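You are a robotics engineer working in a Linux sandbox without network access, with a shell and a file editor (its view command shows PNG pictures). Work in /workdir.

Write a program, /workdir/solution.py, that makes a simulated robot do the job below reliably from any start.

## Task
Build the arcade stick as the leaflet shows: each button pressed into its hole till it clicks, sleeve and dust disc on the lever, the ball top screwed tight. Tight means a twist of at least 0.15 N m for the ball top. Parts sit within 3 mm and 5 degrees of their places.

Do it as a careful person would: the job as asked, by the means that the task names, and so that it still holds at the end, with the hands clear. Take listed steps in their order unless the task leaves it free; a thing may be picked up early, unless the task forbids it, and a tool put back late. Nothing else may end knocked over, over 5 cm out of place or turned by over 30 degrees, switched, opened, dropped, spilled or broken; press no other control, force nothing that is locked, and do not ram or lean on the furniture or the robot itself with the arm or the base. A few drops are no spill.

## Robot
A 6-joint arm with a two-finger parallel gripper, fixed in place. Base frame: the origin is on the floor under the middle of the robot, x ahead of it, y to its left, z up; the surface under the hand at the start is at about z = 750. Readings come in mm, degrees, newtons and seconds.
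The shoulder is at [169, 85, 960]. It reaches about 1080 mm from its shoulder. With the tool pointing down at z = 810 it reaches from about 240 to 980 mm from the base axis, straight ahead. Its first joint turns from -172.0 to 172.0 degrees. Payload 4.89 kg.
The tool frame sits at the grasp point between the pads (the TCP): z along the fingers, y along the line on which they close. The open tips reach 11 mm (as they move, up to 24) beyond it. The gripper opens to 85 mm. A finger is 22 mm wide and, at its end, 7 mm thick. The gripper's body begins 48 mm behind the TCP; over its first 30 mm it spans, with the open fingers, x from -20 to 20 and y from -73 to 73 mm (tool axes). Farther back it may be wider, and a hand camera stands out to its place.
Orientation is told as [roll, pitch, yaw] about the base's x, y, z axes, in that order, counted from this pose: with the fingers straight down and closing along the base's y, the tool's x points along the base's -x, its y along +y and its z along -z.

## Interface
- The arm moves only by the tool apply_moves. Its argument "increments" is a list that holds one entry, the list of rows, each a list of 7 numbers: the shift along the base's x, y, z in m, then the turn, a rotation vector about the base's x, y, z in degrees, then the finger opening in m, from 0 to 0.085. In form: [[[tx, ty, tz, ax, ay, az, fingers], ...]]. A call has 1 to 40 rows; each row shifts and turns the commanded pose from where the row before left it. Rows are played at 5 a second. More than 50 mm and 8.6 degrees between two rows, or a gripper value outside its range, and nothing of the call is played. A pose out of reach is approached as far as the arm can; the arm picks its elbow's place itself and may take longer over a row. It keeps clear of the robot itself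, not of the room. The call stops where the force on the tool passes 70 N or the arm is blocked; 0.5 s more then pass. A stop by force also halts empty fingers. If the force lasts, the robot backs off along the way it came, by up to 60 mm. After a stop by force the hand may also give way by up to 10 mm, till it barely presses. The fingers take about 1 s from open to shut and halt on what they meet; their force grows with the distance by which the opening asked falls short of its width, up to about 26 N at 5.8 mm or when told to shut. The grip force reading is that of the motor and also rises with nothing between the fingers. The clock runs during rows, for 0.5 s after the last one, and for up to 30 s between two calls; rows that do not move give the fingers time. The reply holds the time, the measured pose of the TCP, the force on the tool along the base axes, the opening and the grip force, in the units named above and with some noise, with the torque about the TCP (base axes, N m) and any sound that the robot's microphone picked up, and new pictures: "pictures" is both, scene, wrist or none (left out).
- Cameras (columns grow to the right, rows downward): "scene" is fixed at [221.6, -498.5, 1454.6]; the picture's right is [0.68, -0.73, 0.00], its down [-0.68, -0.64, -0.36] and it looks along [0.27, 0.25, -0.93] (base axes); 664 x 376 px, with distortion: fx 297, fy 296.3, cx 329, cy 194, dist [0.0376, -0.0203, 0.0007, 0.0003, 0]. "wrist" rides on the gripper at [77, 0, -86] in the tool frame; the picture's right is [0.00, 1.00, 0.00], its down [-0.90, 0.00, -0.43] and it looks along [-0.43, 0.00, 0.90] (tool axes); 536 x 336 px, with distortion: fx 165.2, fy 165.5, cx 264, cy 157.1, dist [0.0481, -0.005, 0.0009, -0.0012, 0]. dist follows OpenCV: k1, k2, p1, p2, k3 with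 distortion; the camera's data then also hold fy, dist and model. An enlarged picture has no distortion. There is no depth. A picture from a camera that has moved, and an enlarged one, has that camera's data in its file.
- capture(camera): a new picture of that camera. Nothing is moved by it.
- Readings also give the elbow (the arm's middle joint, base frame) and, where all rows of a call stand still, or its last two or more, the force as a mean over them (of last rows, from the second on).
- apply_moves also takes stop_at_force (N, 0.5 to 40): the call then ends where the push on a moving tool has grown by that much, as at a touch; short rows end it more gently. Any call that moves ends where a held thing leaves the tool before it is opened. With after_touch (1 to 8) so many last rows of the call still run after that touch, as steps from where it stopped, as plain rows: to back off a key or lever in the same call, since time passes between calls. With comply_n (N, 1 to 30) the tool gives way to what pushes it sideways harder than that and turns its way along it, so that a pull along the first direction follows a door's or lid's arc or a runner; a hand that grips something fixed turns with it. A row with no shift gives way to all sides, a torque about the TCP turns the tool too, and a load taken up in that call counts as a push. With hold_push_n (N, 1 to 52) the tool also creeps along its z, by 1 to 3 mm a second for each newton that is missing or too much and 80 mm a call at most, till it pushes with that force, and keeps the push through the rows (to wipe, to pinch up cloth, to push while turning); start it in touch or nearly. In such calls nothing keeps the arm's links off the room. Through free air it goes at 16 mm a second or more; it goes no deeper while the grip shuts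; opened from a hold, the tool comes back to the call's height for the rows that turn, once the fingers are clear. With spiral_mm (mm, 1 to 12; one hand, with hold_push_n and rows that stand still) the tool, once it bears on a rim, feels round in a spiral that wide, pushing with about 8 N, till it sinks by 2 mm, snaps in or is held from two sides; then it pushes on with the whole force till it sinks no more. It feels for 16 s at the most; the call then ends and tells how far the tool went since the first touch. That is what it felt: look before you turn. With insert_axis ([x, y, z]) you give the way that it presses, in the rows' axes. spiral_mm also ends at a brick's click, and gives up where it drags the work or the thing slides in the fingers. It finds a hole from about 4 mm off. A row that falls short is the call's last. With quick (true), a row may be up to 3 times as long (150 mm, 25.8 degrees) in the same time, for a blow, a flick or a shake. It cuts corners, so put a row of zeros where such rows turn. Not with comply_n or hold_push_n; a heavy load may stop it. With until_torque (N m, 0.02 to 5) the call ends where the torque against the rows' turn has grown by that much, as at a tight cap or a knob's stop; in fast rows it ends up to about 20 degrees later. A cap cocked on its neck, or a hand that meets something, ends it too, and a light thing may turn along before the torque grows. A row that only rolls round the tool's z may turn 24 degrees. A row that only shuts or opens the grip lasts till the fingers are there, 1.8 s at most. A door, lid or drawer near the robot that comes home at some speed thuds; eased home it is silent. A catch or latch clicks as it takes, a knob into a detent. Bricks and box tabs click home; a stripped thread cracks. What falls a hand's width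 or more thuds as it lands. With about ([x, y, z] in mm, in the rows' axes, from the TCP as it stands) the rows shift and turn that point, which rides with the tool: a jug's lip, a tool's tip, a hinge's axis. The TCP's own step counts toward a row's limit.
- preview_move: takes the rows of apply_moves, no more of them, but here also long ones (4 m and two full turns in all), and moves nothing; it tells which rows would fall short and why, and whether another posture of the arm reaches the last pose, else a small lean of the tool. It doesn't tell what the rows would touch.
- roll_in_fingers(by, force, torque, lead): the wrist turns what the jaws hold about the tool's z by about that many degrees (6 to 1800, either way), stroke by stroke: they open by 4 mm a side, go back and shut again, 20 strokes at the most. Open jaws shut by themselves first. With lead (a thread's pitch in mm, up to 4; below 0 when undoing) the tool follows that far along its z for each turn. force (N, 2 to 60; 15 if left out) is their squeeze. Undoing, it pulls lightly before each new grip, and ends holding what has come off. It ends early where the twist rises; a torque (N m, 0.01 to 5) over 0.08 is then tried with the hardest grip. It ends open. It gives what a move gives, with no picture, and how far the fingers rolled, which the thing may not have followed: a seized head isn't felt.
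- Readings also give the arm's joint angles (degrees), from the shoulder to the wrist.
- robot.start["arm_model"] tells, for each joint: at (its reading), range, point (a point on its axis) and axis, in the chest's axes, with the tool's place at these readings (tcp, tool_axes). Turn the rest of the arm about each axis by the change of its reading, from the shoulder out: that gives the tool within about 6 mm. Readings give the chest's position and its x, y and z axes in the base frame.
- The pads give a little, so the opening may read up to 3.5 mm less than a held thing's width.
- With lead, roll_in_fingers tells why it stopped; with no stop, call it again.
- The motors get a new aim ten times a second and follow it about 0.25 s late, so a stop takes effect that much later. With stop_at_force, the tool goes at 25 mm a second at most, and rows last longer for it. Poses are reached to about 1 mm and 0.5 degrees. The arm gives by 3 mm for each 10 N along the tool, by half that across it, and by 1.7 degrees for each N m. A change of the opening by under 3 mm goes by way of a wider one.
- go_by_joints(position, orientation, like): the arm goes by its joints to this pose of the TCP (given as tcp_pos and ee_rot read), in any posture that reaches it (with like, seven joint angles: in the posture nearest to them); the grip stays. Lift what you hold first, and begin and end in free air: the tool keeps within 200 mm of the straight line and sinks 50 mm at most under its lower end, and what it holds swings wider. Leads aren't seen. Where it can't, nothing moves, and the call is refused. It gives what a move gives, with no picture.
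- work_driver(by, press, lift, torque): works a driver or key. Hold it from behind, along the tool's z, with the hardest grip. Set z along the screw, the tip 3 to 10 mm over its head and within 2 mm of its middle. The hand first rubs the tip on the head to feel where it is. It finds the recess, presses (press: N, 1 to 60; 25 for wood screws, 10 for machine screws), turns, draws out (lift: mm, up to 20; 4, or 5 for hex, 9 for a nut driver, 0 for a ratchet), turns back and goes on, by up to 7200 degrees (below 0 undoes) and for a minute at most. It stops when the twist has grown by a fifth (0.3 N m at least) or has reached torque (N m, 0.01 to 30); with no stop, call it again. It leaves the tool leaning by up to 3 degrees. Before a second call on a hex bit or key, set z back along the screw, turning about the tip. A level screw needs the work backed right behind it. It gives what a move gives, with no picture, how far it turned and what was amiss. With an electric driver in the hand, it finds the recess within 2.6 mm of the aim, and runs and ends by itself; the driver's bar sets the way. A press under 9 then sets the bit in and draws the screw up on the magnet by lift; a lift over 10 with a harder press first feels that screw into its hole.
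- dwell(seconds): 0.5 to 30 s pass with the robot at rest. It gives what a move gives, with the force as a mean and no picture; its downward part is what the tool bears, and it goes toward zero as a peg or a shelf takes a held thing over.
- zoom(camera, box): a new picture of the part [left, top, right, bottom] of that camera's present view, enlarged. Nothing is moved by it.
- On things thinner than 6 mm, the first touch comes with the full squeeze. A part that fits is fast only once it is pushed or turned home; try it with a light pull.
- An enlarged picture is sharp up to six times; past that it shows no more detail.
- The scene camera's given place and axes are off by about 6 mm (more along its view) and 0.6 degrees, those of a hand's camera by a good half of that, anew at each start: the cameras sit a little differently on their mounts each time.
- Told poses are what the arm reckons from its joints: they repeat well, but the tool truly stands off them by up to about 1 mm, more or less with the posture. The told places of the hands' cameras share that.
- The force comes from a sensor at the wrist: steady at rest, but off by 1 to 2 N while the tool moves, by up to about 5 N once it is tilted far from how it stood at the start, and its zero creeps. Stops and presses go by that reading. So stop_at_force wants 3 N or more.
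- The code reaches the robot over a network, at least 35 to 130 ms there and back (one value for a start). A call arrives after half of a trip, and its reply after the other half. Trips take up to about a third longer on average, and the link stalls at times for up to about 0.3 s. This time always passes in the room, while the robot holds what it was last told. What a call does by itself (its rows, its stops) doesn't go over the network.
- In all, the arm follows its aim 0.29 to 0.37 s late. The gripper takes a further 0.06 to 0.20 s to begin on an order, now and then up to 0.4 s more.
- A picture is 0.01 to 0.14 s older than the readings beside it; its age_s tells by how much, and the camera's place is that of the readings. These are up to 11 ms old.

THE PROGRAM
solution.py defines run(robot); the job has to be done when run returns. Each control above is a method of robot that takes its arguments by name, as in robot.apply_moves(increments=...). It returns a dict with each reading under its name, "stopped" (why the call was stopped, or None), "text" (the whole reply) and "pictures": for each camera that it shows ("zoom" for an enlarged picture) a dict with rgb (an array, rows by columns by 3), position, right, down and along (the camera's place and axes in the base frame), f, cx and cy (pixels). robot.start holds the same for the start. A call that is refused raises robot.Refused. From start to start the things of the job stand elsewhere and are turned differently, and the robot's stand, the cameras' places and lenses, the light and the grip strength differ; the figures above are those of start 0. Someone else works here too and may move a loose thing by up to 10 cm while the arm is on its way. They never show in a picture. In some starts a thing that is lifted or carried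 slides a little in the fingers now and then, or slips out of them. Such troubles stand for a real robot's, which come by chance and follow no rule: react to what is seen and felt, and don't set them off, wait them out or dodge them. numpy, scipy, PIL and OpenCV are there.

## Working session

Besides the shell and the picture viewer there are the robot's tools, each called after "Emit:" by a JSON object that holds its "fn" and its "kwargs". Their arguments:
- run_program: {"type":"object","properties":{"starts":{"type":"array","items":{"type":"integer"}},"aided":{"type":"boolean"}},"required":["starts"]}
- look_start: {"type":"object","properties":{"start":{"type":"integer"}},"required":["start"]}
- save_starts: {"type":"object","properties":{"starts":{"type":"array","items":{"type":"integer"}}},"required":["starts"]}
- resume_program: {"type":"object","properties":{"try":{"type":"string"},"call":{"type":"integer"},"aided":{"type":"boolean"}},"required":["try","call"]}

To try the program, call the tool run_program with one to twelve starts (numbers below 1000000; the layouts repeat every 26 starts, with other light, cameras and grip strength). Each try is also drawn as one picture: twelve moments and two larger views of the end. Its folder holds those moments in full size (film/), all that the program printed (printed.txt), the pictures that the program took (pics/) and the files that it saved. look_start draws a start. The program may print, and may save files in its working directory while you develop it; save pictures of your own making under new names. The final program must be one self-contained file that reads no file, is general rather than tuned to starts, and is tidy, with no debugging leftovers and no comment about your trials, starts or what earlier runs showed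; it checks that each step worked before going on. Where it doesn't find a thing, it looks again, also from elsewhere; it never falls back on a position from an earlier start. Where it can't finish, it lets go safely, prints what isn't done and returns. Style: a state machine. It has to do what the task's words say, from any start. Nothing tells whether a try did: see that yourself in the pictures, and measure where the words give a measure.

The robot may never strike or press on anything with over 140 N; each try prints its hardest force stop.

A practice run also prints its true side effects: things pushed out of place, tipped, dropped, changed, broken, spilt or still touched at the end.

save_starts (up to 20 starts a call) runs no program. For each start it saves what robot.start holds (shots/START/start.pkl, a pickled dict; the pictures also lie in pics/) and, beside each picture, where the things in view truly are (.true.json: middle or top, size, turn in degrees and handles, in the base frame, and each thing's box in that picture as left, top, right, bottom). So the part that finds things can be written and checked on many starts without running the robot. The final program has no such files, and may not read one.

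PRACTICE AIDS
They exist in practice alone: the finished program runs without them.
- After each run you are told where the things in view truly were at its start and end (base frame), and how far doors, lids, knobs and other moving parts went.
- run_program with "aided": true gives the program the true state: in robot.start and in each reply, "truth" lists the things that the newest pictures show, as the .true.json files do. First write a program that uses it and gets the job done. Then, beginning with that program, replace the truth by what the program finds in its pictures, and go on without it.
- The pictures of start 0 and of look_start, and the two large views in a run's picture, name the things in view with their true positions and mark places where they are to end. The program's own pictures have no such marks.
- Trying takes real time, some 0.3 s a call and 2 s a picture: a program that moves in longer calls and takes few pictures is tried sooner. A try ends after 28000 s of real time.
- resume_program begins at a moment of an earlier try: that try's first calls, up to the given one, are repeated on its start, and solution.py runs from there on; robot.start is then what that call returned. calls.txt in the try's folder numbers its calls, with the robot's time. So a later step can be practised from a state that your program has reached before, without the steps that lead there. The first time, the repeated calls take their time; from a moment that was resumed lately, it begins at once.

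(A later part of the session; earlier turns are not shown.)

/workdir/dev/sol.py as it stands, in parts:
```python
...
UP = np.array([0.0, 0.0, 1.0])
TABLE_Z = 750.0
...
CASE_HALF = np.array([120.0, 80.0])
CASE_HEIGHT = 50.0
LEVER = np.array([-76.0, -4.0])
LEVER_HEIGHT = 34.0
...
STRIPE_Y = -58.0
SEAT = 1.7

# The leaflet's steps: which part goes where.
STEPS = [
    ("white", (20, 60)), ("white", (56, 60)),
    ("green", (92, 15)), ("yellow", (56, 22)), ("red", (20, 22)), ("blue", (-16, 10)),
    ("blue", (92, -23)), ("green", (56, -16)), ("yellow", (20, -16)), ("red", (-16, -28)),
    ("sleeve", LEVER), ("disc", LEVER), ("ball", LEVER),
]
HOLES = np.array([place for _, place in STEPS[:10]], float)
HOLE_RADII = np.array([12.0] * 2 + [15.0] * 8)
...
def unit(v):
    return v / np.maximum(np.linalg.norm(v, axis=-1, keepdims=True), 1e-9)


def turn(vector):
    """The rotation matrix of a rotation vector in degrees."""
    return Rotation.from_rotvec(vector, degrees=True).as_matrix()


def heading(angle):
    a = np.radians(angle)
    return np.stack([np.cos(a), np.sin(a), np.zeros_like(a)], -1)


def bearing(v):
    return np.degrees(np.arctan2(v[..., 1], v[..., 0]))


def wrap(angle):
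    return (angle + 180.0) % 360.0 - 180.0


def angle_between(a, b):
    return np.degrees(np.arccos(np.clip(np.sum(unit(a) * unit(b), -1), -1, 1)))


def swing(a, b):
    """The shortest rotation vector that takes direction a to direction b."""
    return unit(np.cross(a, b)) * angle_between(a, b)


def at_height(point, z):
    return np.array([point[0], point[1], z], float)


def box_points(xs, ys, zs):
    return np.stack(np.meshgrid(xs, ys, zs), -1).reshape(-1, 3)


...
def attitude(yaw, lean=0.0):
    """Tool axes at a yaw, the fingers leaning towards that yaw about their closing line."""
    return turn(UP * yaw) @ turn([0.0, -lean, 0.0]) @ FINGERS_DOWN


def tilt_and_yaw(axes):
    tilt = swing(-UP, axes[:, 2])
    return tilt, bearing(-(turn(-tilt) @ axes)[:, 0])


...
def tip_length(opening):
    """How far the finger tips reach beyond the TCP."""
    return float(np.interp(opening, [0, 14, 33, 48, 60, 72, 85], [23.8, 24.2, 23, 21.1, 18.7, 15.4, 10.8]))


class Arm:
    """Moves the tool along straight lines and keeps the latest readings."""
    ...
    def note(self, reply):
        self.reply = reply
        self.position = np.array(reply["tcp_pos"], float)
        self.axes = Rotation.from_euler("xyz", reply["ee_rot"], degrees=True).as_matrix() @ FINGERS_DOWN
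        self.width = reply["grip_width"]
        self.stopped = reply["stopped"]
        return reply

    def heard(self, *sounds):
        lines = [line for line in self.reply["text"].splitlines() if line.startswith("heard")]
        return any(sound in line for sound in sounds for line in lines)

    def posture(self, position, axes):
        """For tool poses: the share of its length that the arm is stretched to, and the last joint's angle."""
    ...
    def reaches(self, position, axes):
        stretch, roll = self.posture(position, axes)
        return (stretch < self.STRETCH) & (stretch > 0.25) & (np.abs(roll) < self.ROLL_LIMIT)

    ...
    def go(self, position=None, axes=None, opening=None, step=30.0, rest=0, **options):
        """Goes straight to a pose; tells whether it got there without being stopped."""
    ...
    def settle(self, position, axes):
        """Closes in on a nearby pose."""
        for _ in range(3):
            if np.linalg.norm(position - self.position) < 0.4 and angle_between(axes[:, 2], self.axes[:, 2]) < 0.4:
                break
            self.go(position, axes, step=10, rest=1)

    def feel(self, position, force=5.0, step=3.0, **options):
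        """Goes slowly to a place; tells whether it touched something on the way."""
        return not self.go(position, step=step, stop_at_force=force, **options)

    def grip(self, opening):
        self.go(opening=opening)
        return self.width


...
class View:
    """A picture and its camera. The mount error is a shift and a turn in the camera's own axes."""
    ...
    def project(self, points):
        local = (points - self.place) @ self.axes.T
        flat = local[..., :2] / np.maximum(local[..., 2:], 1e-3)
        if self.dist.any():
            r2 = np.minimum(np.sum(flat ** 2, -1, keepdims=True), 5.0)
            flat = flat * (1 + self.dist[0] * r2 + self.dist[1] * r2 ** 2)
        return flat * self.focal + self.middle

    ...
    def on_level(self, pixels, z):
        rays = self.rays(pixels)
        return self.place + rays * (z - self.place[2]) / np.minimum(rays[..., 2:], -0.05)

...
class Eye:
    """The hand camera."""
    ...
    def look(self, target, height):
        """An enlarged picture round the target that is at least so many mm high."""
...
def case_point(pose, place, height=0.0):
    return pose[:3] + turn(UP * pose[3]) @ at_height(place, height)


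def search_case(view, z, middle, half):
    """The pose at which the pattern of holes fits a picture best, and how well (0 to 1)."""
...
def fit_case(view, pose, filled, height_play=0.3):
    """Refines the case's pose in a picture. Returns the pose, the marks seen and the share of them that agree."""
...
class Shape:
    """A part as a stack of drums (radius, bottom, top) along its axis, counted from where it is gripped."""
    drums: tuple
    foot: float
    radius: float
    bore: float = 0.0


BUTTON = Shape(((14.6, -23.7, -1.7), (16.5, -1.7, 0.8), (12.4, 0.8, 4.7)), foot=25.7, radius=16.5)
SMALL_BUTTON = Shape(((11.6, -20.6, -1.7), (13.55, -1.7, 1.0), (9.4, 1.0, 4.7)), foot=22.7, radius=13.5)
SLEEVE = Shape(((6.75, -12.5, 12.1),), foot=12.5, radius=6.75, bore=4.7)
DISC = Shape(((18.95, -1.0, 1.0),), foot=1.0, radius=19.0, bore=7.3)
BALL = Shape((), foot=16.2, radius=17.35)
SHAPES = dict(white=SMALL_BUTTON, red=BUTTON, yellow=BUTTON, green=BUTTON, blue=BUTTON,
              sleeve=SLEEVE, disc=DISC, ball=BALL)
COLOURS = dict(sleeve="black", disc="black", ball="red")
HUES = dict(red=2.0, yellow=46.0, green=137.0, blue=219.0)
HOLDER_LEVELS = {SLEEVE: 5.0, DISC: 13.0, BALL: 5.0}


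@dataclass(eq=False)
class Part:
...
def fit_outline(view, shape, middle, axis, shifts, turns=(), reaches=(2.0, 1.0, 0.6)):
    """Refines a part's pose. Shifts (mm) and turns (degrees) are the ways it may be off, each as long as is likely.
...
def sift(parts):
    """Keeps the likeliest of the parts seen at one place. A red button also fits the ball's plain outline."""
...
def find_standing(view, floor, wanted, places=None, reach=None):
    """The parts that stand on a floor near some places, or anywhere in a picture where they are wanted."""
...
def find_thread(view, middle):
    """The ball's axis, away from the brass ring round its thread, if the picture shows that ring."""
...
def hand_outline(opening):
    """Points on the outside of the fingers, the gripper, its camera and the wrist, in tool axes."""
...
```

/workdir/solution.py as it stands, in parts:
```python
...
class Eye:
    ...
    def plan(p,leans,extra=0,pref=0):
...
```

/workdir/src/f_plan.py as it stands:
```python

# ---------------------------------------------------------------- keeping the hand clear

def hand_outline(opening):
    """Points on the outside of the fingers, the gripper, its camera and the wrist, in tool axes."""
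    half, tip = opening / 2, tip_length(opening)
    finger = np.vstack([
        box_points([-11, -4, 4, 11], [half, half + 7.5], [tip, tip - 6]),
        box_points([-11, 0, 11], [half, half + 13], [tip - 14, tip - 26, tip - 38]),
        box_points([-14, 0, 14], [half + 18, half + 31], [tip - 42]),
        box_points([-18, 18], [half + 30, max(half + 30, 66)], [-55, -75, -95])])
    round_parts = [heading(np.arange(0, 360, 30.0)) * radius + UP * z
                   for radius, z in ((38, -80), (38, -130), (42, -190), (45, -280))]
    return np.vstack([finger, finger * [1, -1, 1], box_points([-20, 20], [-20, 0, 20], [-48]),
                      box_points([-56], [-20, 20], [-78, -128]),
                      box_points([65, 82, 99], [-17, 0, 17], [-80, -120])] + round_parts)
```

```bash
cd /workdir && python3 -c "
import pickle; S=pickle.load(open('shots/0/start.pkl','rb')); print(S['arm_model']); print(S.keys())"
cat >> src/f_plan.py <<'E'


@dataclass
class Hold:
    """A held part's middle and axis in tool axes."""
    point: np.ndarray
    axis: np.ndarray


def upright_lean(axis):
    """The lean of the tool at which an axis, given in tool axes, points up."""
    return np.degrees(np.arctan2(-axis[..., 0], -axis[..., 2]))


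def open_width(shape):
    return 2 * shape.radius + 12


class Bench:
    """What is known of the work place, and the choice of hand poses that keep clear of it."""

    LEANS = (0, 8, -8, 15, -15, 22, -22, 29, -29, 36, -36, -43, -50)

    def __init__(self, arm):
        self.arm = arm
        self.case = None
        self.parts = []
        self.done = 0
        self.area = []
        self.holder = None
        self.bumps = []

    @property
    def panel(self):
        return self.case[2]

    @property
    def table(self):
        return self.panel - CASE_HEIGHT

    @property
    def carry_height(self):
        return self.panel + LEVER_HEIGHT + 52

    @property
    def filled(self):
        return min(self.done, len(HOLES))

    def beside_case(self, points, margin):
        local = (points - self.case[:3]) @ turn(UP * self.case[3])
        return np.any(np.abs(local[..., :2]) > CASE_HALF + margin, -1)

    def outside(self, points):
        """How far points lie outside the area between the robot, the case and the parts; walls may stand there."""
        corners = [case_point(self.case, CASE_HALF * side) for side in ((1, 1), (1, -1), (-1, 1), (-1, -1))]
        sides = ConvexHull(np.array(self.area + corners + [self.arm.shoulder])[:, :2]).equations
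        return np.max(points[..., :2] @ sides[:, :2].T + sides[:, 2], -1)

    def posts(self, without):
        """All that stands up from the table and the case, as (place, radius, top)."""
        posts = [(case_point(self.case, LEVER), 7.0, self.panel + LEVER_HEIGHT)] + self.bumps
        for place, radius in zip(HOLES[:self.filled], HOLE_RADII):
            middle = case_point(self.case, place)
            posts += [(middle, radius + 1.5, self.panel + 3), (middle, radius - 2.6, self.panel + BUTTON_TOP)]
        for part in self.parts:
            if part is not without:
                lying = part.tilt > 10 and part.shape is not BALL
                posts.append((part.middle, part.shape.radius + 12 * lying, part.middle[2] + part.shape.rise(part.tilt)))
        return posts

    def ground(self, points, margin, without=None):
        """The height of what stands under points, or within a margin of them."""
        height = np.where(self.beside_case(points, margin), self.table, self.panel)
        for place, radius, top in self.posts(without):
            near = np.hypot(points[..., 0] - place[0], points[..., 1] - place[1]) < radius + margin
            height = np.where(near, np.maximum(height, top), height)
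        return height

    def strain(self, positions, axes, opening, without=None):
        """How awkward tool poses are; infinite where they are out of reach or the hand would hit something."""
        lifted = np.c_[positions[:, :2], np.full(len(positions), self.carry_height)]
        usable = self.arm.reaches(positions, axes) & self.arm.reaches(lifted, axes)
        hand = hand_outline(opening)
        points = positions[usable, None] + hand @ axes[usable].transpose(0, 2, 1)
        heights = points[..., 2] - self.table
        overhang = np.max(self.outside(points) - np.minimum(18 + 0.45 * heights, 44), 1, initial=0)
        lowest = heights[:, hand[:, 2] < -15].min(1, initial=32)
        cost = (overhang / 12) ** 2 + (32 - lowest) / 3 + (self.arm.posture(positions, axes)[1][usable] / 150) ** 2
        for margin, price in ((1.5, np.inf), (3.5, 6.0), (7.0, 1.5)):
            clash = np.any(points[..., 2] < self.ground(points, margin, without) + 0.4, 1)
            cost += np.where(clash, price, 0)
        costs = np.full(len(positions), np.inf)
        costs[usable] = cost
        return costs

    def plan_grasp(self, part):
        """The best way to take a part: its cost, the tool's axes and the part's place between the fingers."""
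        leans = (0,) if part.shape is BALL and part.tilt < UPRIGHT else self.LEANS
        yaws = bearing(part.axis) + np.arange(0.0, 360.0, 6.0)
        axes = np.array([attitude(yaw, lean) for lean in leans for yaw in yaws])
        now, later = upright_lean(UP @ axes), upright_lean(part.axis @ axes)
        feasible = np.clip(later, min(self.LEANS), max(self.LEANS))
        slant = (np.sin(np.radians(now)) + np.sin(np.radians(feasible))) / 2
        depth = tip_length(2 * part.shape.radius) - part.shape.grip_depth * (1 - 0.3 * np.abs(np.sin(np.radians(now))))
        points = np.c_[9.5 * slant, np.zeros(len(axes)), depth]
        positions = part.middle - np.einsum("nij,nj->ni", axes, points)
        askew = np.degrees(np.arcsin(np.abs(part.axis @ axes)[:, 1]))
        costs = (self.strain(positions, axes, open_width(part.shape), part) + (now / 15) ** 2
                 + np.abs(later - feasible) / 3 + (askew / (12 if part.shape is BALL else 3)) ** 2)
        best = costs.argmin()
        return costs[best], axes[best], points[best]

    def plan_setting(self, hold, target, opening, axes):
        """The best turn about the upright of the tool's axes for bringing a held point down to a target.

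        Returns its cost, the axes, and how far over the target the point has to stay for the fingers to be clear.
        """
        axes = turn(UP * np.arange(0.0, 360.0, 10.0)[:, None]) @ axes
        positions = target - axes @ hold
        points = positions[:, None] + hand_outline(opening) @ axes.transpose(0, 2, 1)
        lifts = np.max(self.ground(points, 3.6) + 1.5 - points[..., 2], 1, initial=0)
        costs = self.strain(positions + lifts[:, None] * UP, axes, opening) + lifts / 2
        best = costs.argmin()
        return costs[best], axes[best], lifts[best]

    def turning_place(self, position, axes):
        """The nearest place on the way to the case where the hand has room to turn."""
        hub = at_height(self.case, position[2])
        for share in np.linspace(0, 1, 9):
            place = position + share * (hub - position)
            upright = attitude(self.arm.outward(place))
            if self.outside(place) < -55 and self.arm.reaches(place + 30 * heading(self.arm.outward(place)), upright):
                break
        return place if self.arm.reaches(place, axes) else position

    def free_places(self):
        """Places on the table that lie well inside the work area and away from everything in it, best first."""
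        area = np.array(self.area)
        grid = box_points(*(np.arange(low, high, 15.0) for low, high in zip(area.min(0)[:2], area.max(0)[:2])), [self.table])
        sides = ConvexHull(area[:, :2]).equations
        room = np.minimum(-self.outside(grid), 45 - np.max(grid[:, :2] @ sides[:, :2].T + sides[:, 2], 1) * 3)
        for place, radius, _ in self.posts(None) + [(self.holder, 65.0, 0)] * (self.holder is not None):
            room = np.minimum(room, np.linalg.norm((grid - place)[:, :2], axis=1) - radius)
        local = np.abs((grid - self.case[:3]) @ turn(UP * self.case[3]))[:, :2]
        room = np.minimum(room, np.linalg.norm(np.maximum(local - CASE_HALF, 0), axis=1))
        room -= np.maximum(np.linalg.norm((grid - self.arm.shoulder)[:, :2], axis=1) - 680, 0) / 2
        return grid[np.argsort(-room)]
E
python3 - <<'E'
t=open('/workdir/src/e_parts.py').read()
a=t.index('    drums: tuple'); b=t.index('SHAPES =')
t=t[:a]+'''    drums: tuple
    foot: float
    radius: float
    grip_depth: float
    bore: float = 0.0

    def rise(self, tilt):
        """How far its highest point is over its middle."""
        up, across = np.cos(np.radians(tilt)), np.sin(np.radians(tilt))
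        return max((max(bottom * up, top * up) + radius * across for radius, bottom, top in self.drums), default=self.radius)


BUTTON = Shape(((14.6, -23.7, -1.7), (16.5, -1.7, 0.8), (12.4, 0.8, 4.7)), foot=25.7, radius=16.5, grip_depth=8.0)
SMALL_BUTTON = Shape(((11.6, -20.6, -1.7), (13.55, -1.7, 1.0), (9.4, 1.0, 4.7)), foot=22.7, radius=13.5, grip_depth=7.0)
SLEEVE = Shape(((6.75, -12.5, 12.1),), foot=12.5, radius=6.75, grip_depth=5.0, bore=4.7)
DISC = Shape(((18.95, -1.0, 1.0),), foot=1.0, radius=19.0, grip_depth=5.0, bore=7.3)
BALL = Shape((), foot=16.2, radius=17.35, grip_depth=9.0)
'''+t[b:]
open('/workdir/src/e_parts.py','w').write(t)
t=open('/workdir/src/a_head.py').read()
t=t.replace("SEAT = 1.7\n","SEAT = 1.7\nBUTTON_TOP = 7.5\nBALL_SEAT = 41.2\nUPRIGHT = 12.0\nTIGHT = 0.25\n")
open('/workdir/src/a_head.py','w').write(t)
E
cat > src/g_job.py <<'E'


# ---------------------------------------------------------------- the job

class State(Enum):
    FIND_CASE = auto()
    SURVEY = auto()
    CALIBRATE = auto()
    APPROACH = auto()
    GRASP = auto()
    SET_DOWN = auto()
    STUDY_BALL = auto()
    ALIGN = auto()
    LOWER = auto()
    PRESS = auto()
    SCREW = auto()
    CHECK = auto()
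    RECOVER = auto()
    INSPECT = auto()
    GIVE_UP = auto()
    END = auto()


class Interrupted(Exception):
    """A move through free air ended early."""


# Views of the case for calibration: yaw, direction and size of the tilt, distance, and shift to the side.
CALIBRATION_VIEWS = ((0, 0, 0, 320, 0), (60, 0, 0, 200, 0), (150, 0, 25, 210, 0), (90, 0, 0, 210, 70),
                     (90, 0, 0, 210, -70), (0, 0, 25, 210, 0), (0, 0, 0, 190, 0), (-70, -60, 22, 210, 0),
                     (-150, 0, 0, 190, 0), (-90, 30, 25, 210, 0))
HOVER = 45.0
PATIENCE = 12


class Job:
    """The state machine. Each state is the method of its name, which returns the next state."""

    def __init__(self, robot):
        self.robot = robot
        self.arm = Arm(robot)
        self.eye = Eye(robot, self.arm)
        self.bench = Bench(self.arm)
        self.visits = Counter()
        self.calibrated = False
        self.part = None
        self.hold = None
        self.plan = None
        self.lookalikes = []

    def run(self):
        state = State.FIND_CASE
        while state is not State.END:
            self.visits[state] += 1
            if self.visits[state] > PATIENCE and state is not State.GIVE_UP:
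                state = State.GIVE_UP
            try:
                state = getattr(self, state.name.lower())()
            except (Interrupted, self.robot.Refused):
                state = State.END if state is State.GIVE_UP else State.RECOVER
        for kind, place in STEPS[self.bench.done:]:
            print(f"Not done: {kind} {'button ' * (kind in (*HUES, 'white'))}at {tuple(map(int, place))} on the case.")

    # ---- helpers

    @property
    def kind(self):
        return STEPS[self.bench.done][0]

    @property
    def shape(self):
        return SHAPES[self.kind]

    @property
    def seat(self):
        """Where the middle of the present step's part has to end."""
        height = {SLEEVE: SLEEVE.foot, DISC: DISC.foot, BALL: BALL_SEAT}.get(self.shape, SEAT)
        return case_point(self.bench.case, STEPS[self.bench.done][1], height)

    def resume(self):
        if self.hold:
            return State.ALIGN
        if not self.bench.area:
            return State.SURVEY
        if not self.calibrated:
            return State.CALIBRATE
        return State.APPROACH if self.bench.done < len(STEPS) else State.INSPECT

    def move(self, position=None, axes=None, **options):
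        if not self.arm.go(position, axes, **options):
            raise Interrupted

    def rise(self, height):
        if self.arm.position[2] < height - 2:
            self.move(at_height(self.arm.position, height), step=15)

    def travel(self, position, axes, opening=None):
        """Goes over everything to a pose; the hand turns only where it has room."""
        arm, bench = self.arm, self.bench
        near = np.linalg.norm((position - arm.position)[:2]) < 12
        turning = Rotation.from_matrix(axes @ arm.axes.T).magnitude() > np.radians(10)
        if turning or not near:
            self.rise(bench.carry_height)
            above = at_height(position, max(position[2], bench.carry_height))
            if turning:
                for place, held in ((bench.turning_place(arm.position, arm.axes), arm.axes),
                                    (bench.turning_place(above, axes), axes)):
                    if held is axes or np.linalg.norm(place - arm.position) > 5:
                        self.move(place, held, opening=opening)
            if above[2] > position[2] + 5:
                self.move(above, axes, opening=opening)
        self.move(position, axes, opening=opening, step=20, rest=2)

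    def look_over_case(self, case, height):
        """A picture of the case from above."""
        axes = attitude(self.arm.outward(case))
        self.rise(case[2] + 90)
        self.move(self.eye.stand(case[:3], axes, 320), axes, rest=2)
        return self.eye.look(case[:3], height)

    def track_case(self, view):
        """Refines the case's pose in a picture; tells whether it is still about where it was."""
        pose, _, share = fit_case(view, self.bench.case, self.bench.filled)
        if share > 0.4:
            self.bench.case = pose
        return share > 0.4

    def case_guesses(self):
        """Where the case may be: where it was, where the fixed camera shows it, and where the hand's camera does."""
        panel = TABLE_Z + CASE_HEIGHT
        if self.bench.case is not None:
            yield 1.0, self.bench.case
        yield search_case(View(self.robot.capture(camera="scene")["pictures"]["scene"]), panel, (450, 0), (550, 950))
        for angle in (-60, -20, 20, 60):
            place = at_height(self.arm.shoulder + 350 * heading(angle), panel + 230)
            self.rise(panel + 90)
            self.move(place, attitude(angle), rest=2)
            yield search_case(self.eye.look(at_height(place, panel), 900), panel, place, 450)

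    # ---- finding things

    def find_case(self):
        for score, guess in self.case_guesses():
            if score < 0.45:
                continue
            view = self.look_over_case(guess, 380)
            score, pose = search_case(view, guess[2], guess, 260)
            if score > 0.45:
                self.bench.case = fit_case(view, pose, self.bench.filled)[0]
                if self.track_case(self.look_over_case(self.bench.case, 230)):
                    return self.resume()
        return State.GIVE_UP

    def survey(self):
        """Looks round from above the case until all parts that are still needed have been seen."""
        arm, bench = self.arm, self.bench
        needed = Counter(kind for kind, _ in STEPS[bench.done:])

        def wanted(place):
            return bench.beside_case(place, 5) and all(np.linalg.norm((place - other)[:2]) > 15 for other in self.lookalikes)

        outward = arm.outward(bench.case)
        stand = at_height(bench.case, bench.table + 280) + 60 * heading(outward + 137 * self.visits[State.SURVEY]) * (self.visits[State.SURVEY] > 1)
        found = []
        for yaw in outward + np.array([0, -50, 50, 100, -100, -150, 150]):
            self.travel(stand, attitude(yaw, 18), opening=85)
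            for distance in (100, 330):
                view = self.eye.look(at_height(stand + distance * heading(yaw), bench.table), 290)
                found = sift(found + find_standing(view, bench.table, wanted))
            if not needed - Counter(part.kind for part in found):
                break
        bench.parts = found
        bench.area += [part.middle for part in found]
        if bench.holder is None:
            bench.holder = next((part.middle for part in found if part.kind == "disc"), None)
        return self.resume() if any(part.kind == self.kind for part in found) else State.FIND_CASE

    def calibrate(self):
        """Finds how the hand's camera sits on its mount, from views of the case."""
        bench, shots = self.bench, []
        outward = self.arm.outward(bench.case)
        middle = case_point(bench.case, (20, 5))
        for yaw, direction, tilt, distance, side in CALIBRATION_VIEWS:
            axes = turn(np.cross(-UP, heading(outward + direction)) * tilt) @ attitude(outward + yaw)
            position = self.eye.stand(middle, axes, distance) + side * axes[:, 1]
            if not self.arm.reaches(position, axes):
                continue
            self.move(position, axes, rest=2)
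            view = self.eye.look(middle, 190)
            _, sightings, share = fit_case(view, bench.case, 0, height_play=6.0)
            if share < 0.5:
                view = self.eye.look(middle, 300)
                score, pose = search_case(view, bench.panel, middle, 200)
                if score < 0.45 or np.linalg.norm(pose[:2] - bench.case[:2]) > 20:
                    return State.FIND_CASE
                _, sightings, share = fit_case(view, pose, 0, height_play=6.0)
            shots.append((view, sightings))
        mount_error, case, misfit = calibrate(shots, bench.case)
        if misfit > 0.5:
            return State.FIND_CASE
        for part in bench.parts:
            part.middle[2] += case[2] - bench.panel
        self.eye.mount_error, bench.case, self.calibrated = mount_error, case, True
        return State.APPROACH

    # ---- taking a part

    def approach(self):
        """Brings the hand over the part of the present step and measures where exactly it is."""
        bench = self.bench
        plans = [(*bench.plan_grasp(part), part) for part in bench.parts if part.kind == self.kind]
        cost, axes, point, part = min(plans, key=lambda plan: plan[0], default=(np.inf, None, None, None))
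        if np.isinf(cost):
            bench.bumps = []
            return State.SURVEY
        self.travel(part.middle - axes @ point + HOVER * UP, axes, open_width(part.shape))
        view = self.eye.look(part.middle, 90)
        seen = [new for new in find_standing(view, bench.table, lambda _: True, [part.middle], 25) if new.kind == part.kind]
        bench.parts.remove(part)
        if not seen:
            return State.APPROACH
        new = self.measure(view, seen[0], part)
        bench.parts.append(new)
        if np.linalg.norm(new.middle - part.middle) > 12 or angle_between(new.axis, part.axis) > UPRIGHT:
            return State.APPROACH
        self.part, self.plan = new, (axes, point)
        return State.GRASP

    def measure(self, view, part, earlier):
        """Settles what a part stands on, by its size in a close picture, and how the ball lies."""
        shape, floor = part.shape, self.bench.table + part.shape.foot
        sized, _, _ = fit_outline(view, shape, part.middle, part.axis, 8 * np.eye(3))
        level = min((floor, floor + HOLDER_LEVELS.get(shape, 0)), key=lambda z: abs(z - sized[2]))
        middle, axis, share = fit_outline(view, shape, view.on_level(view.project(sized), level), part.axis,
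                                          np.diag([5, 5, 0.3]), reaches=(1.0, 0.6))
        if shape is BALL:
            axis = find_thread(view, middle)
            axis = earlier.axis if axis is None else axis
        return Part(part.kind, middle, axis, share)

    def grasp(self):
        arm, bench, part = self.arm, self.bench, self.part
        axes, point = self.plan
        position = part.middle - axes @ point
        self.move(at_height(position, position[2] + 28), axes, step=10)
        if arm.feel(position, force=4.0, step=4.0):
            self.note_bump()
            self.rise(position[2] + HOVER)
            return State.APPROACH
        arm.settle(position, axes)
        middle = (part.middle - arm.position) @ arm.axes
        if abs(arm.grip(0) - 2 * part.shape.radius) > 3:
            arm.grip(open_width(part.shape))
            self.rise(position[2] + HOVER)
            return State.APPROACH
        bench.parts.remove(part)
        self.hold = Hold(middle * [1, 0, 1], part.axis @ arm.axes)
        self.rise(bench.carry_height)
        return State.ALIGN if part.tilt < UPRIGHT else State.SET_DOWN

    def note_bump(self):
        """Remembers that a finger met something unseen on its way down."""
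        arm = self.arm
        side = np.sign(np.cross(arm.axes[:, 1], UP) @ arm.reply["wrist_torque"])
        tip = arm.position + arm.axes @ [0, side * (arm.width / 2 + 6), tip_length(arm.width)]
        self.bench.bumps.append((tip, 3.0, tip[2] + 2))

    def set_down(self):
        """Stands the held part on a free place of the table, as nearly upright as the hand can lean."""
        arm, bench, hold, shape = self.arm, self.bench, self.hold, self.shape
        lean = np.clip(upright_lean(hold.axis), min(bench.LEANS), max(bench.LEANS))
        places = bench.free_places()[:12:3] + shape.foot * UP
        plans = [(*bench.plan_setting(hold.point, place, open_width(shape), attitude(0, lean)), place) for place in places]
        _, axes, _, place = min(plans, key=lambda plan: plan[0])
        position = place - axes @ hold.point
        self.travel(position + 14 * UP, axes)
        arm.feel(position - 5 * UP, force=3.0, step=1.5)
        part = Part(self.kind, at_height(arm.position + arm.axes @ hold.point, place[2]), arm.axes @ hold.axis)
        self.release()
        if part.tilt < 25:
            part.axis = UP
        bench.parts.append(part)
        self.part = part
        self.rise(position[2] + HOVER)
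        return State.STUDY_BALL if shape is BALL else State.APPROACH

    def study_ball(self):
        """Looks at the ball from low down on all sides for its thread; if that shows nowhere, it stands on it."""
        arm, bench, ball = self.arm, self.bench, self.part
        expected = bearing(ball.axis) - arm.outward(ball.middle)
        for yaw in sorted(np.arange(-150.0, 151.0, 60.0), key=lambda yaw: abs(wrap(yaw - expected))):
            axes = attitude(arm.outward(ball.middle) + yaw, 25)
            positions = ball.middle - axes @ [0, 0, 45] + np.arange(0.0, 60.0, 10.0)[:, None] * UP
            costs = bench.strain(positions, np.tile(axes, (len(positions), 1, 1)), 85, ball) + np.arange(len(positions))
            if costs.min() > 20:
                continue
            self.travel(positions[costs.argmin()], axes, opening=85)
            view = self.eye.look(ball.middle, 90)
            seen = [new for new in find_standing(view, bench.table, lambda _: True, [ball.middle], 30) if new.kind == "ball"]
            if not seen:
                return State.SURVEY
            ball.middle = seen[0].middle
            axis = find_thread(view, ball.middle)
            if axis is not None:
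                ball.axis = axis
                return State.APPROACH
        ball.axis = UP
        return State.APPROACH

    # ---- fitting a part

    def release(self):
        self.arm.grip(open_width(self.shape) - 3)
        self.hold = None

    def align(self):
        """Brings the held part over its place and measures both the case and the part."""
        arm, bench, hold, shape = self.arm, self.bench, self.hold, self.shape
        upright = turn(swing(arm.axes @ hold.axis, UP)) @ arm.axes
        cost, axes, lift = bench.plan_setting(hold.point, self.seat, open_width(shape) - 3, upright)
        if np.isinf(cost):
            return State.SET_DOWN
        self.travel(at_height(self.seat - axes @ hold.point, bench.carry_height), axes)
        planned = self.seat
        if not self.track_case(self.eye.look(planned + 15 * unit(axes[:, 0] * [1, 1, 0]), 130)):
            return State.FIND_CASE
        if abs(arm.width - 2 * shape.radius) > 3:
            return State.RECOVER
        middle, axis = arm.position + arm.axes @ hold.point, arm.axes @ hold.axis
        view = self.eye.look(middle, 60)
        x, y, z = arm.axes.T
        middle, axis, share = fit_outline(view, shape, middle, axis, [1.5 * x, 0.3 * y, 1.5 * z], [2 * y])
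        if share > 0.45:
            hold.point = (middle - arm.position) @ arm.axes
        self.plan = (axes, lift)
        return State.LOWER if np.linalg.norm(self.seat - planned) < 10 else State.ALIGN

    def lower(self):
        """Lowers the part into its hole or onto the lever, and lets go of it there."""
        arm, bench, shape = self.arm, self.bench, self.shape
        axes, lift = self.plan
        seated = self.seat - axes @ self.hold.point
        mouth = bench.panel + shape.foot + (0 if bench.done < len(HOLES) else LEVER_HEIGHT) - self.seat[2]
        self.move(seated + (mouth + 4) * UP, axes, step=12, rest=1)
        arm.settle(seated + (mouth + 4) * UP, axes)
        arm.feel(seated + max(lift, 1.5) * UP, force=4.0, step=2.0)
        if arm.position[2] - seated[2] > max(mouth - 3, lift + 1):
            self.rise(bench.carry_height)
            return State.SET_DOWN if shape is BALL and self.visits[State.LOWER] % 2 == 0 else State.ALIGN
        if shape is BALL:
            return State.SCREW
        self.release()
        self.rise(seated[2] + mouth + 20)
        return State.PRESS if bench.done < len(HOLES) else State.CHECK

    def press(self):
        """Presses the button home with the shut fingers."""
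        arm, bench = self.arm, self.bench
        tip = UP * tip_length(0)
        top = at_height(self.seat, bench.panel + BUTTON_TOP)
        axes = attitude(tilt_and_yaw(arm.axes)[1])
        if angle_between(axes[:, 2], arm.axes[:, 2]) > 3:
            axes = bench.plan_setting(tip, top + 2 * UP, 0, axes)[1]
        self.travel(top + tip + 28 * UP, axes, opening=0)
        clicked = False
        for force in (5.0, 12.0, 20.0):
            touched = arm.feel(top + tip - (2 + 0.4 * force) * UP, force=force, step=2.0)
            clicked |= arm.heard("snap", "click")
            if clicked or not touched:
                break
            self.move(arm.position + 5 * UP)
        self.rise(bench.carry_height)
        return self.advance() if clicked else State.CHECK

    def screw(self):
        arm = self.arm
        for _ in range(6):
            arm.note(self.robot.roll_in_fingers(by=720, force=20, torque=TIGHT, lead=1.0))
            arm.opening, self.hold = arm.width, None
            if arm.stopped:
                break
        tight = bool(arm.stopped) and "torque asked" in arm.stopped
        self.release()
        self.rise(self.bench.carry_height + 20)
        return State.CHECK if tight else State.GIVE_UP

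    def check(self):
        """Looks whether the part sits in its place."""
        self.rise(self.bench.carry_height)
        self.move(opening=85, rest=2)
        view = self.eye.look(self.seat, 70)
        middle, _, share = fit_outline(view, self.shape, self.seat, UP, np.diag([0.5, 0.5, 4.0]), reaches=(3.0, 1.5, 0.7))
        if share > 0.4 and np.linalg.norm(middle - self.seat) < 2:
            return self.advance()
        return State.SURVEY

    def advance(self):
        self.bench.done += 1
        self.bench.bumps = []
        self.visits.clear()
        return self.resume()

    # ---- ends

    def recover(self):
        """Gets the hand clear after a move that ended early, and sees whether it still holds its part."""
        arm = self.arm
        arm.go(arm.position + 20 * UP, step=8, rest=3)
        if self.hold and abs(arm.width - 2 * self.shape.radius) > 3:
            self.hold = None
            return State.SURVEY
        return State.FIND_CASE

    def inspect(self):
        self.look_over_case(self.bench.case, 230)
        return State.END

    def give_up(self):
        if self.hold:
            self.set_down()
        self.rise(TABLE_Z + 200)
        return State.END


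def run(robot):
    Job(robot).run()
E
cat > dev/trace.py <<'E'


# ======== development tracing (not part of the final program)
import time as _time, pickle as _pickle
np.set_printoptions(precision=2, suppress=True, linewidth=220)
_LOG=[]; _N=[0]; _JOB=[None]
def _short(x):
    if isinstance(x,Part): return f"{x.kind}{x.middle.round(1)}t{x.tilt:.0f}s{x.share:.2f}"
    if isinstance(x,(list,tuple)): return '['+', '.join(_short(y) for y in x)+']'
    if isinstance(x,float): return f"{x:.2f}"
    if isinstance(x,np.ndarray) and x.shape==(3,3): 
        t,y=tilt_and_yaw(x); return f"yaw{y:.0f}lean{upright_lean(UP@x):.0f}"
    return str(x)
class _Proxy:
    def __init__(s,r): s._r=r; s.start=r.start; s.Refused=r.Refused
    def __getattr__(s,n):
        f=getattr(s._r,n)
        def g(**k):
            try: r=f(**k)
            except s.Refused as e: print('   REFUSED',n,e); raise
            _N[0]+=1
            h=[l for l in r['text'].splitlines() if l.startswith('heard')]
            if r.get('stopped') or h or n=='roll_in_fingers': print(f"   #{_N[0]} {n} p={np.array(r['tcp_pos'])} w={r['grip_width']} F={r['contact_force']} T={r['wrist_torque']} {r.get('stopped')} {h}")
            if n=='zoom':
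                a=_JOB[0].arm; p=dict(r['pictures']['zoom']); p['rgb']=cv2.imencode('.png',p['rgb'])[1]
                _LOG.append(dict(n=_N[0],pic=p,p=a.position.copy(),R=a.axes.copy(),w=a.width,state=_ST[0],done=_JOB[0].bench.done,case=_JOB[0].bench.case,hold=_JOB[0].hold and (_JOB[0].hold.point.copy(),_JOB[0].hold.axis.copy()),e=_JOB[0].eye.mount_error,bal=_JOB[0].eye.balance,truth=r.get('truth')))
            return r
        return g
_ST=['']
def _wrap_state(name):
    f=getattr(Job,name)
    def g(self):
        _JOB[0]=self; _ST[0]=name; b=self.bench
        print(f"[{b.done}] {name} #{_N[0]} t={self.arm.reply['time']:.0f} pic={len(_LOG)}")
        r=f(self)
        if name=='survey': print('   ',_short(b.parts))
        if name=='find_case': print('   ',b.case)
        if name=='calibrate': print('   ',self.eye.mount_error,b.case)
        if name=='approach' and r is State.GRASP: print('   ',_short(self.part),_short(self.plan))
        if name in('grasp','align') and self.hold: print('    hold',self.hold.point,self.hold.axis,'w',self.arm.width,_short(self.plan))
        if name=='study_ball': print('   ',_short(self.part),self.part.axis)
        if name=='lower': print('    case',b.case)
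        return r
    setattr(Job,name,g)
for _s in State:
    if hasattr(Job,_s.name.lower()): _wrap_state(_s.name.lower())
def _wrap_fn(name,states,fmt):
    f=globals()[name]
    def g(*a,**k):
        r=f(*a,**k)
        if _ST[0] in states: print('     ',name,fmt(a,r))
        return r
    globals()[name]=g
_wrap_fn('fit_case',('align','find_case','check','inspect'),lambda a,r:f"d={r[0]-a[1]} share={r[2]:.2f}")
_wrap_fn('search_case',('find_case','calibrate'),lambda a,r:_short(r))
_wrap_fn('calibrate',('calibrate',),lambda a,r:_short(r[2]))
_wrap_fn('fit_outline',('align','check','inspect'),lambda a,r:f"d={(r[0]-a[2])@_JOB[0].arm.axes} turn={swing(a[3],r[1])@_JOB[0].arm.axes} share={r[2]:.2f}")
_run=run
def run(robot):
    try: _run(_Proxy(robot))
    finally:
        _pickle.dump(_LOG,open('log.pkl','wb'))
        print('END done',_JOB[0].bench.done,'calls',_N[0],'pics',len(_LOG),'t',_JOB[0].arm.reply['time'])
        for _ in range(25): print()
E
cat > dev/build.sh <<'E'
#!/bin/bash
cd /workdir; cat src/*.py > dev/sol.py; python3 -m pyflakes dev/sol.py 2>/dev/null
if [ "$1" = t ]; then cat dev/sol.py dev/trace.py > solution.py; fi
if [ "$1" = f ]; then cp dev/sol.py solution.py; fi
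E
dev/build.sh t; python3 -c "import solution"
```

```text
{'at': [-51.97, -6.94, 0.0, 111.72, 104.82, 90.11, -51.94], 'range': [[-170.0, 170.0], [-95.0, 112.0], [0.0, 0.0], [2.0, 164.0], [-66.0, 273.0], [-170.0, 170.0], [-175.0, 175.0]], 'point': [[60.0, 0.0, 0.0], [168.7, 85.0, 0.0], [168.7, 85.0, 0.0], [33.9, 44.8, 421.9], [267.4, -253.8, 321.9], [367.4, -175.6, 321.9], [428.9, -254.5, 222.0]], 'axis': [[0.0, 0.0, 1.0], [0.7877, 0.616, 0.0], [0.0, 0.0, 0.0], [0.7877, 0.616, 0.0], [-0.7877, -0.616, 0.0], [-0.616, 0.7877, -0.0006], [-0.0011, -0.0016, -1.0]], 'slides': [False, False, False, False, False, False, False], 'tcp': [428.8, -254.7, 79.9], 'tool_axes': [[-1.0, 0.0007, 0.0011], [0.0007, 1.0, -0.0016], [-0.0011, -0.0016, -1.0]]}
dict_keys(['stopped', 'text', 'time', 'tcp_pos', 'ee_rot', 'contact_force', 'wrist_torque', 'grip_width', 'gripper_force', 'joint angles', 'elbow', 'chest position', 'chest axes', 'pictures', 'arm_model'])
```

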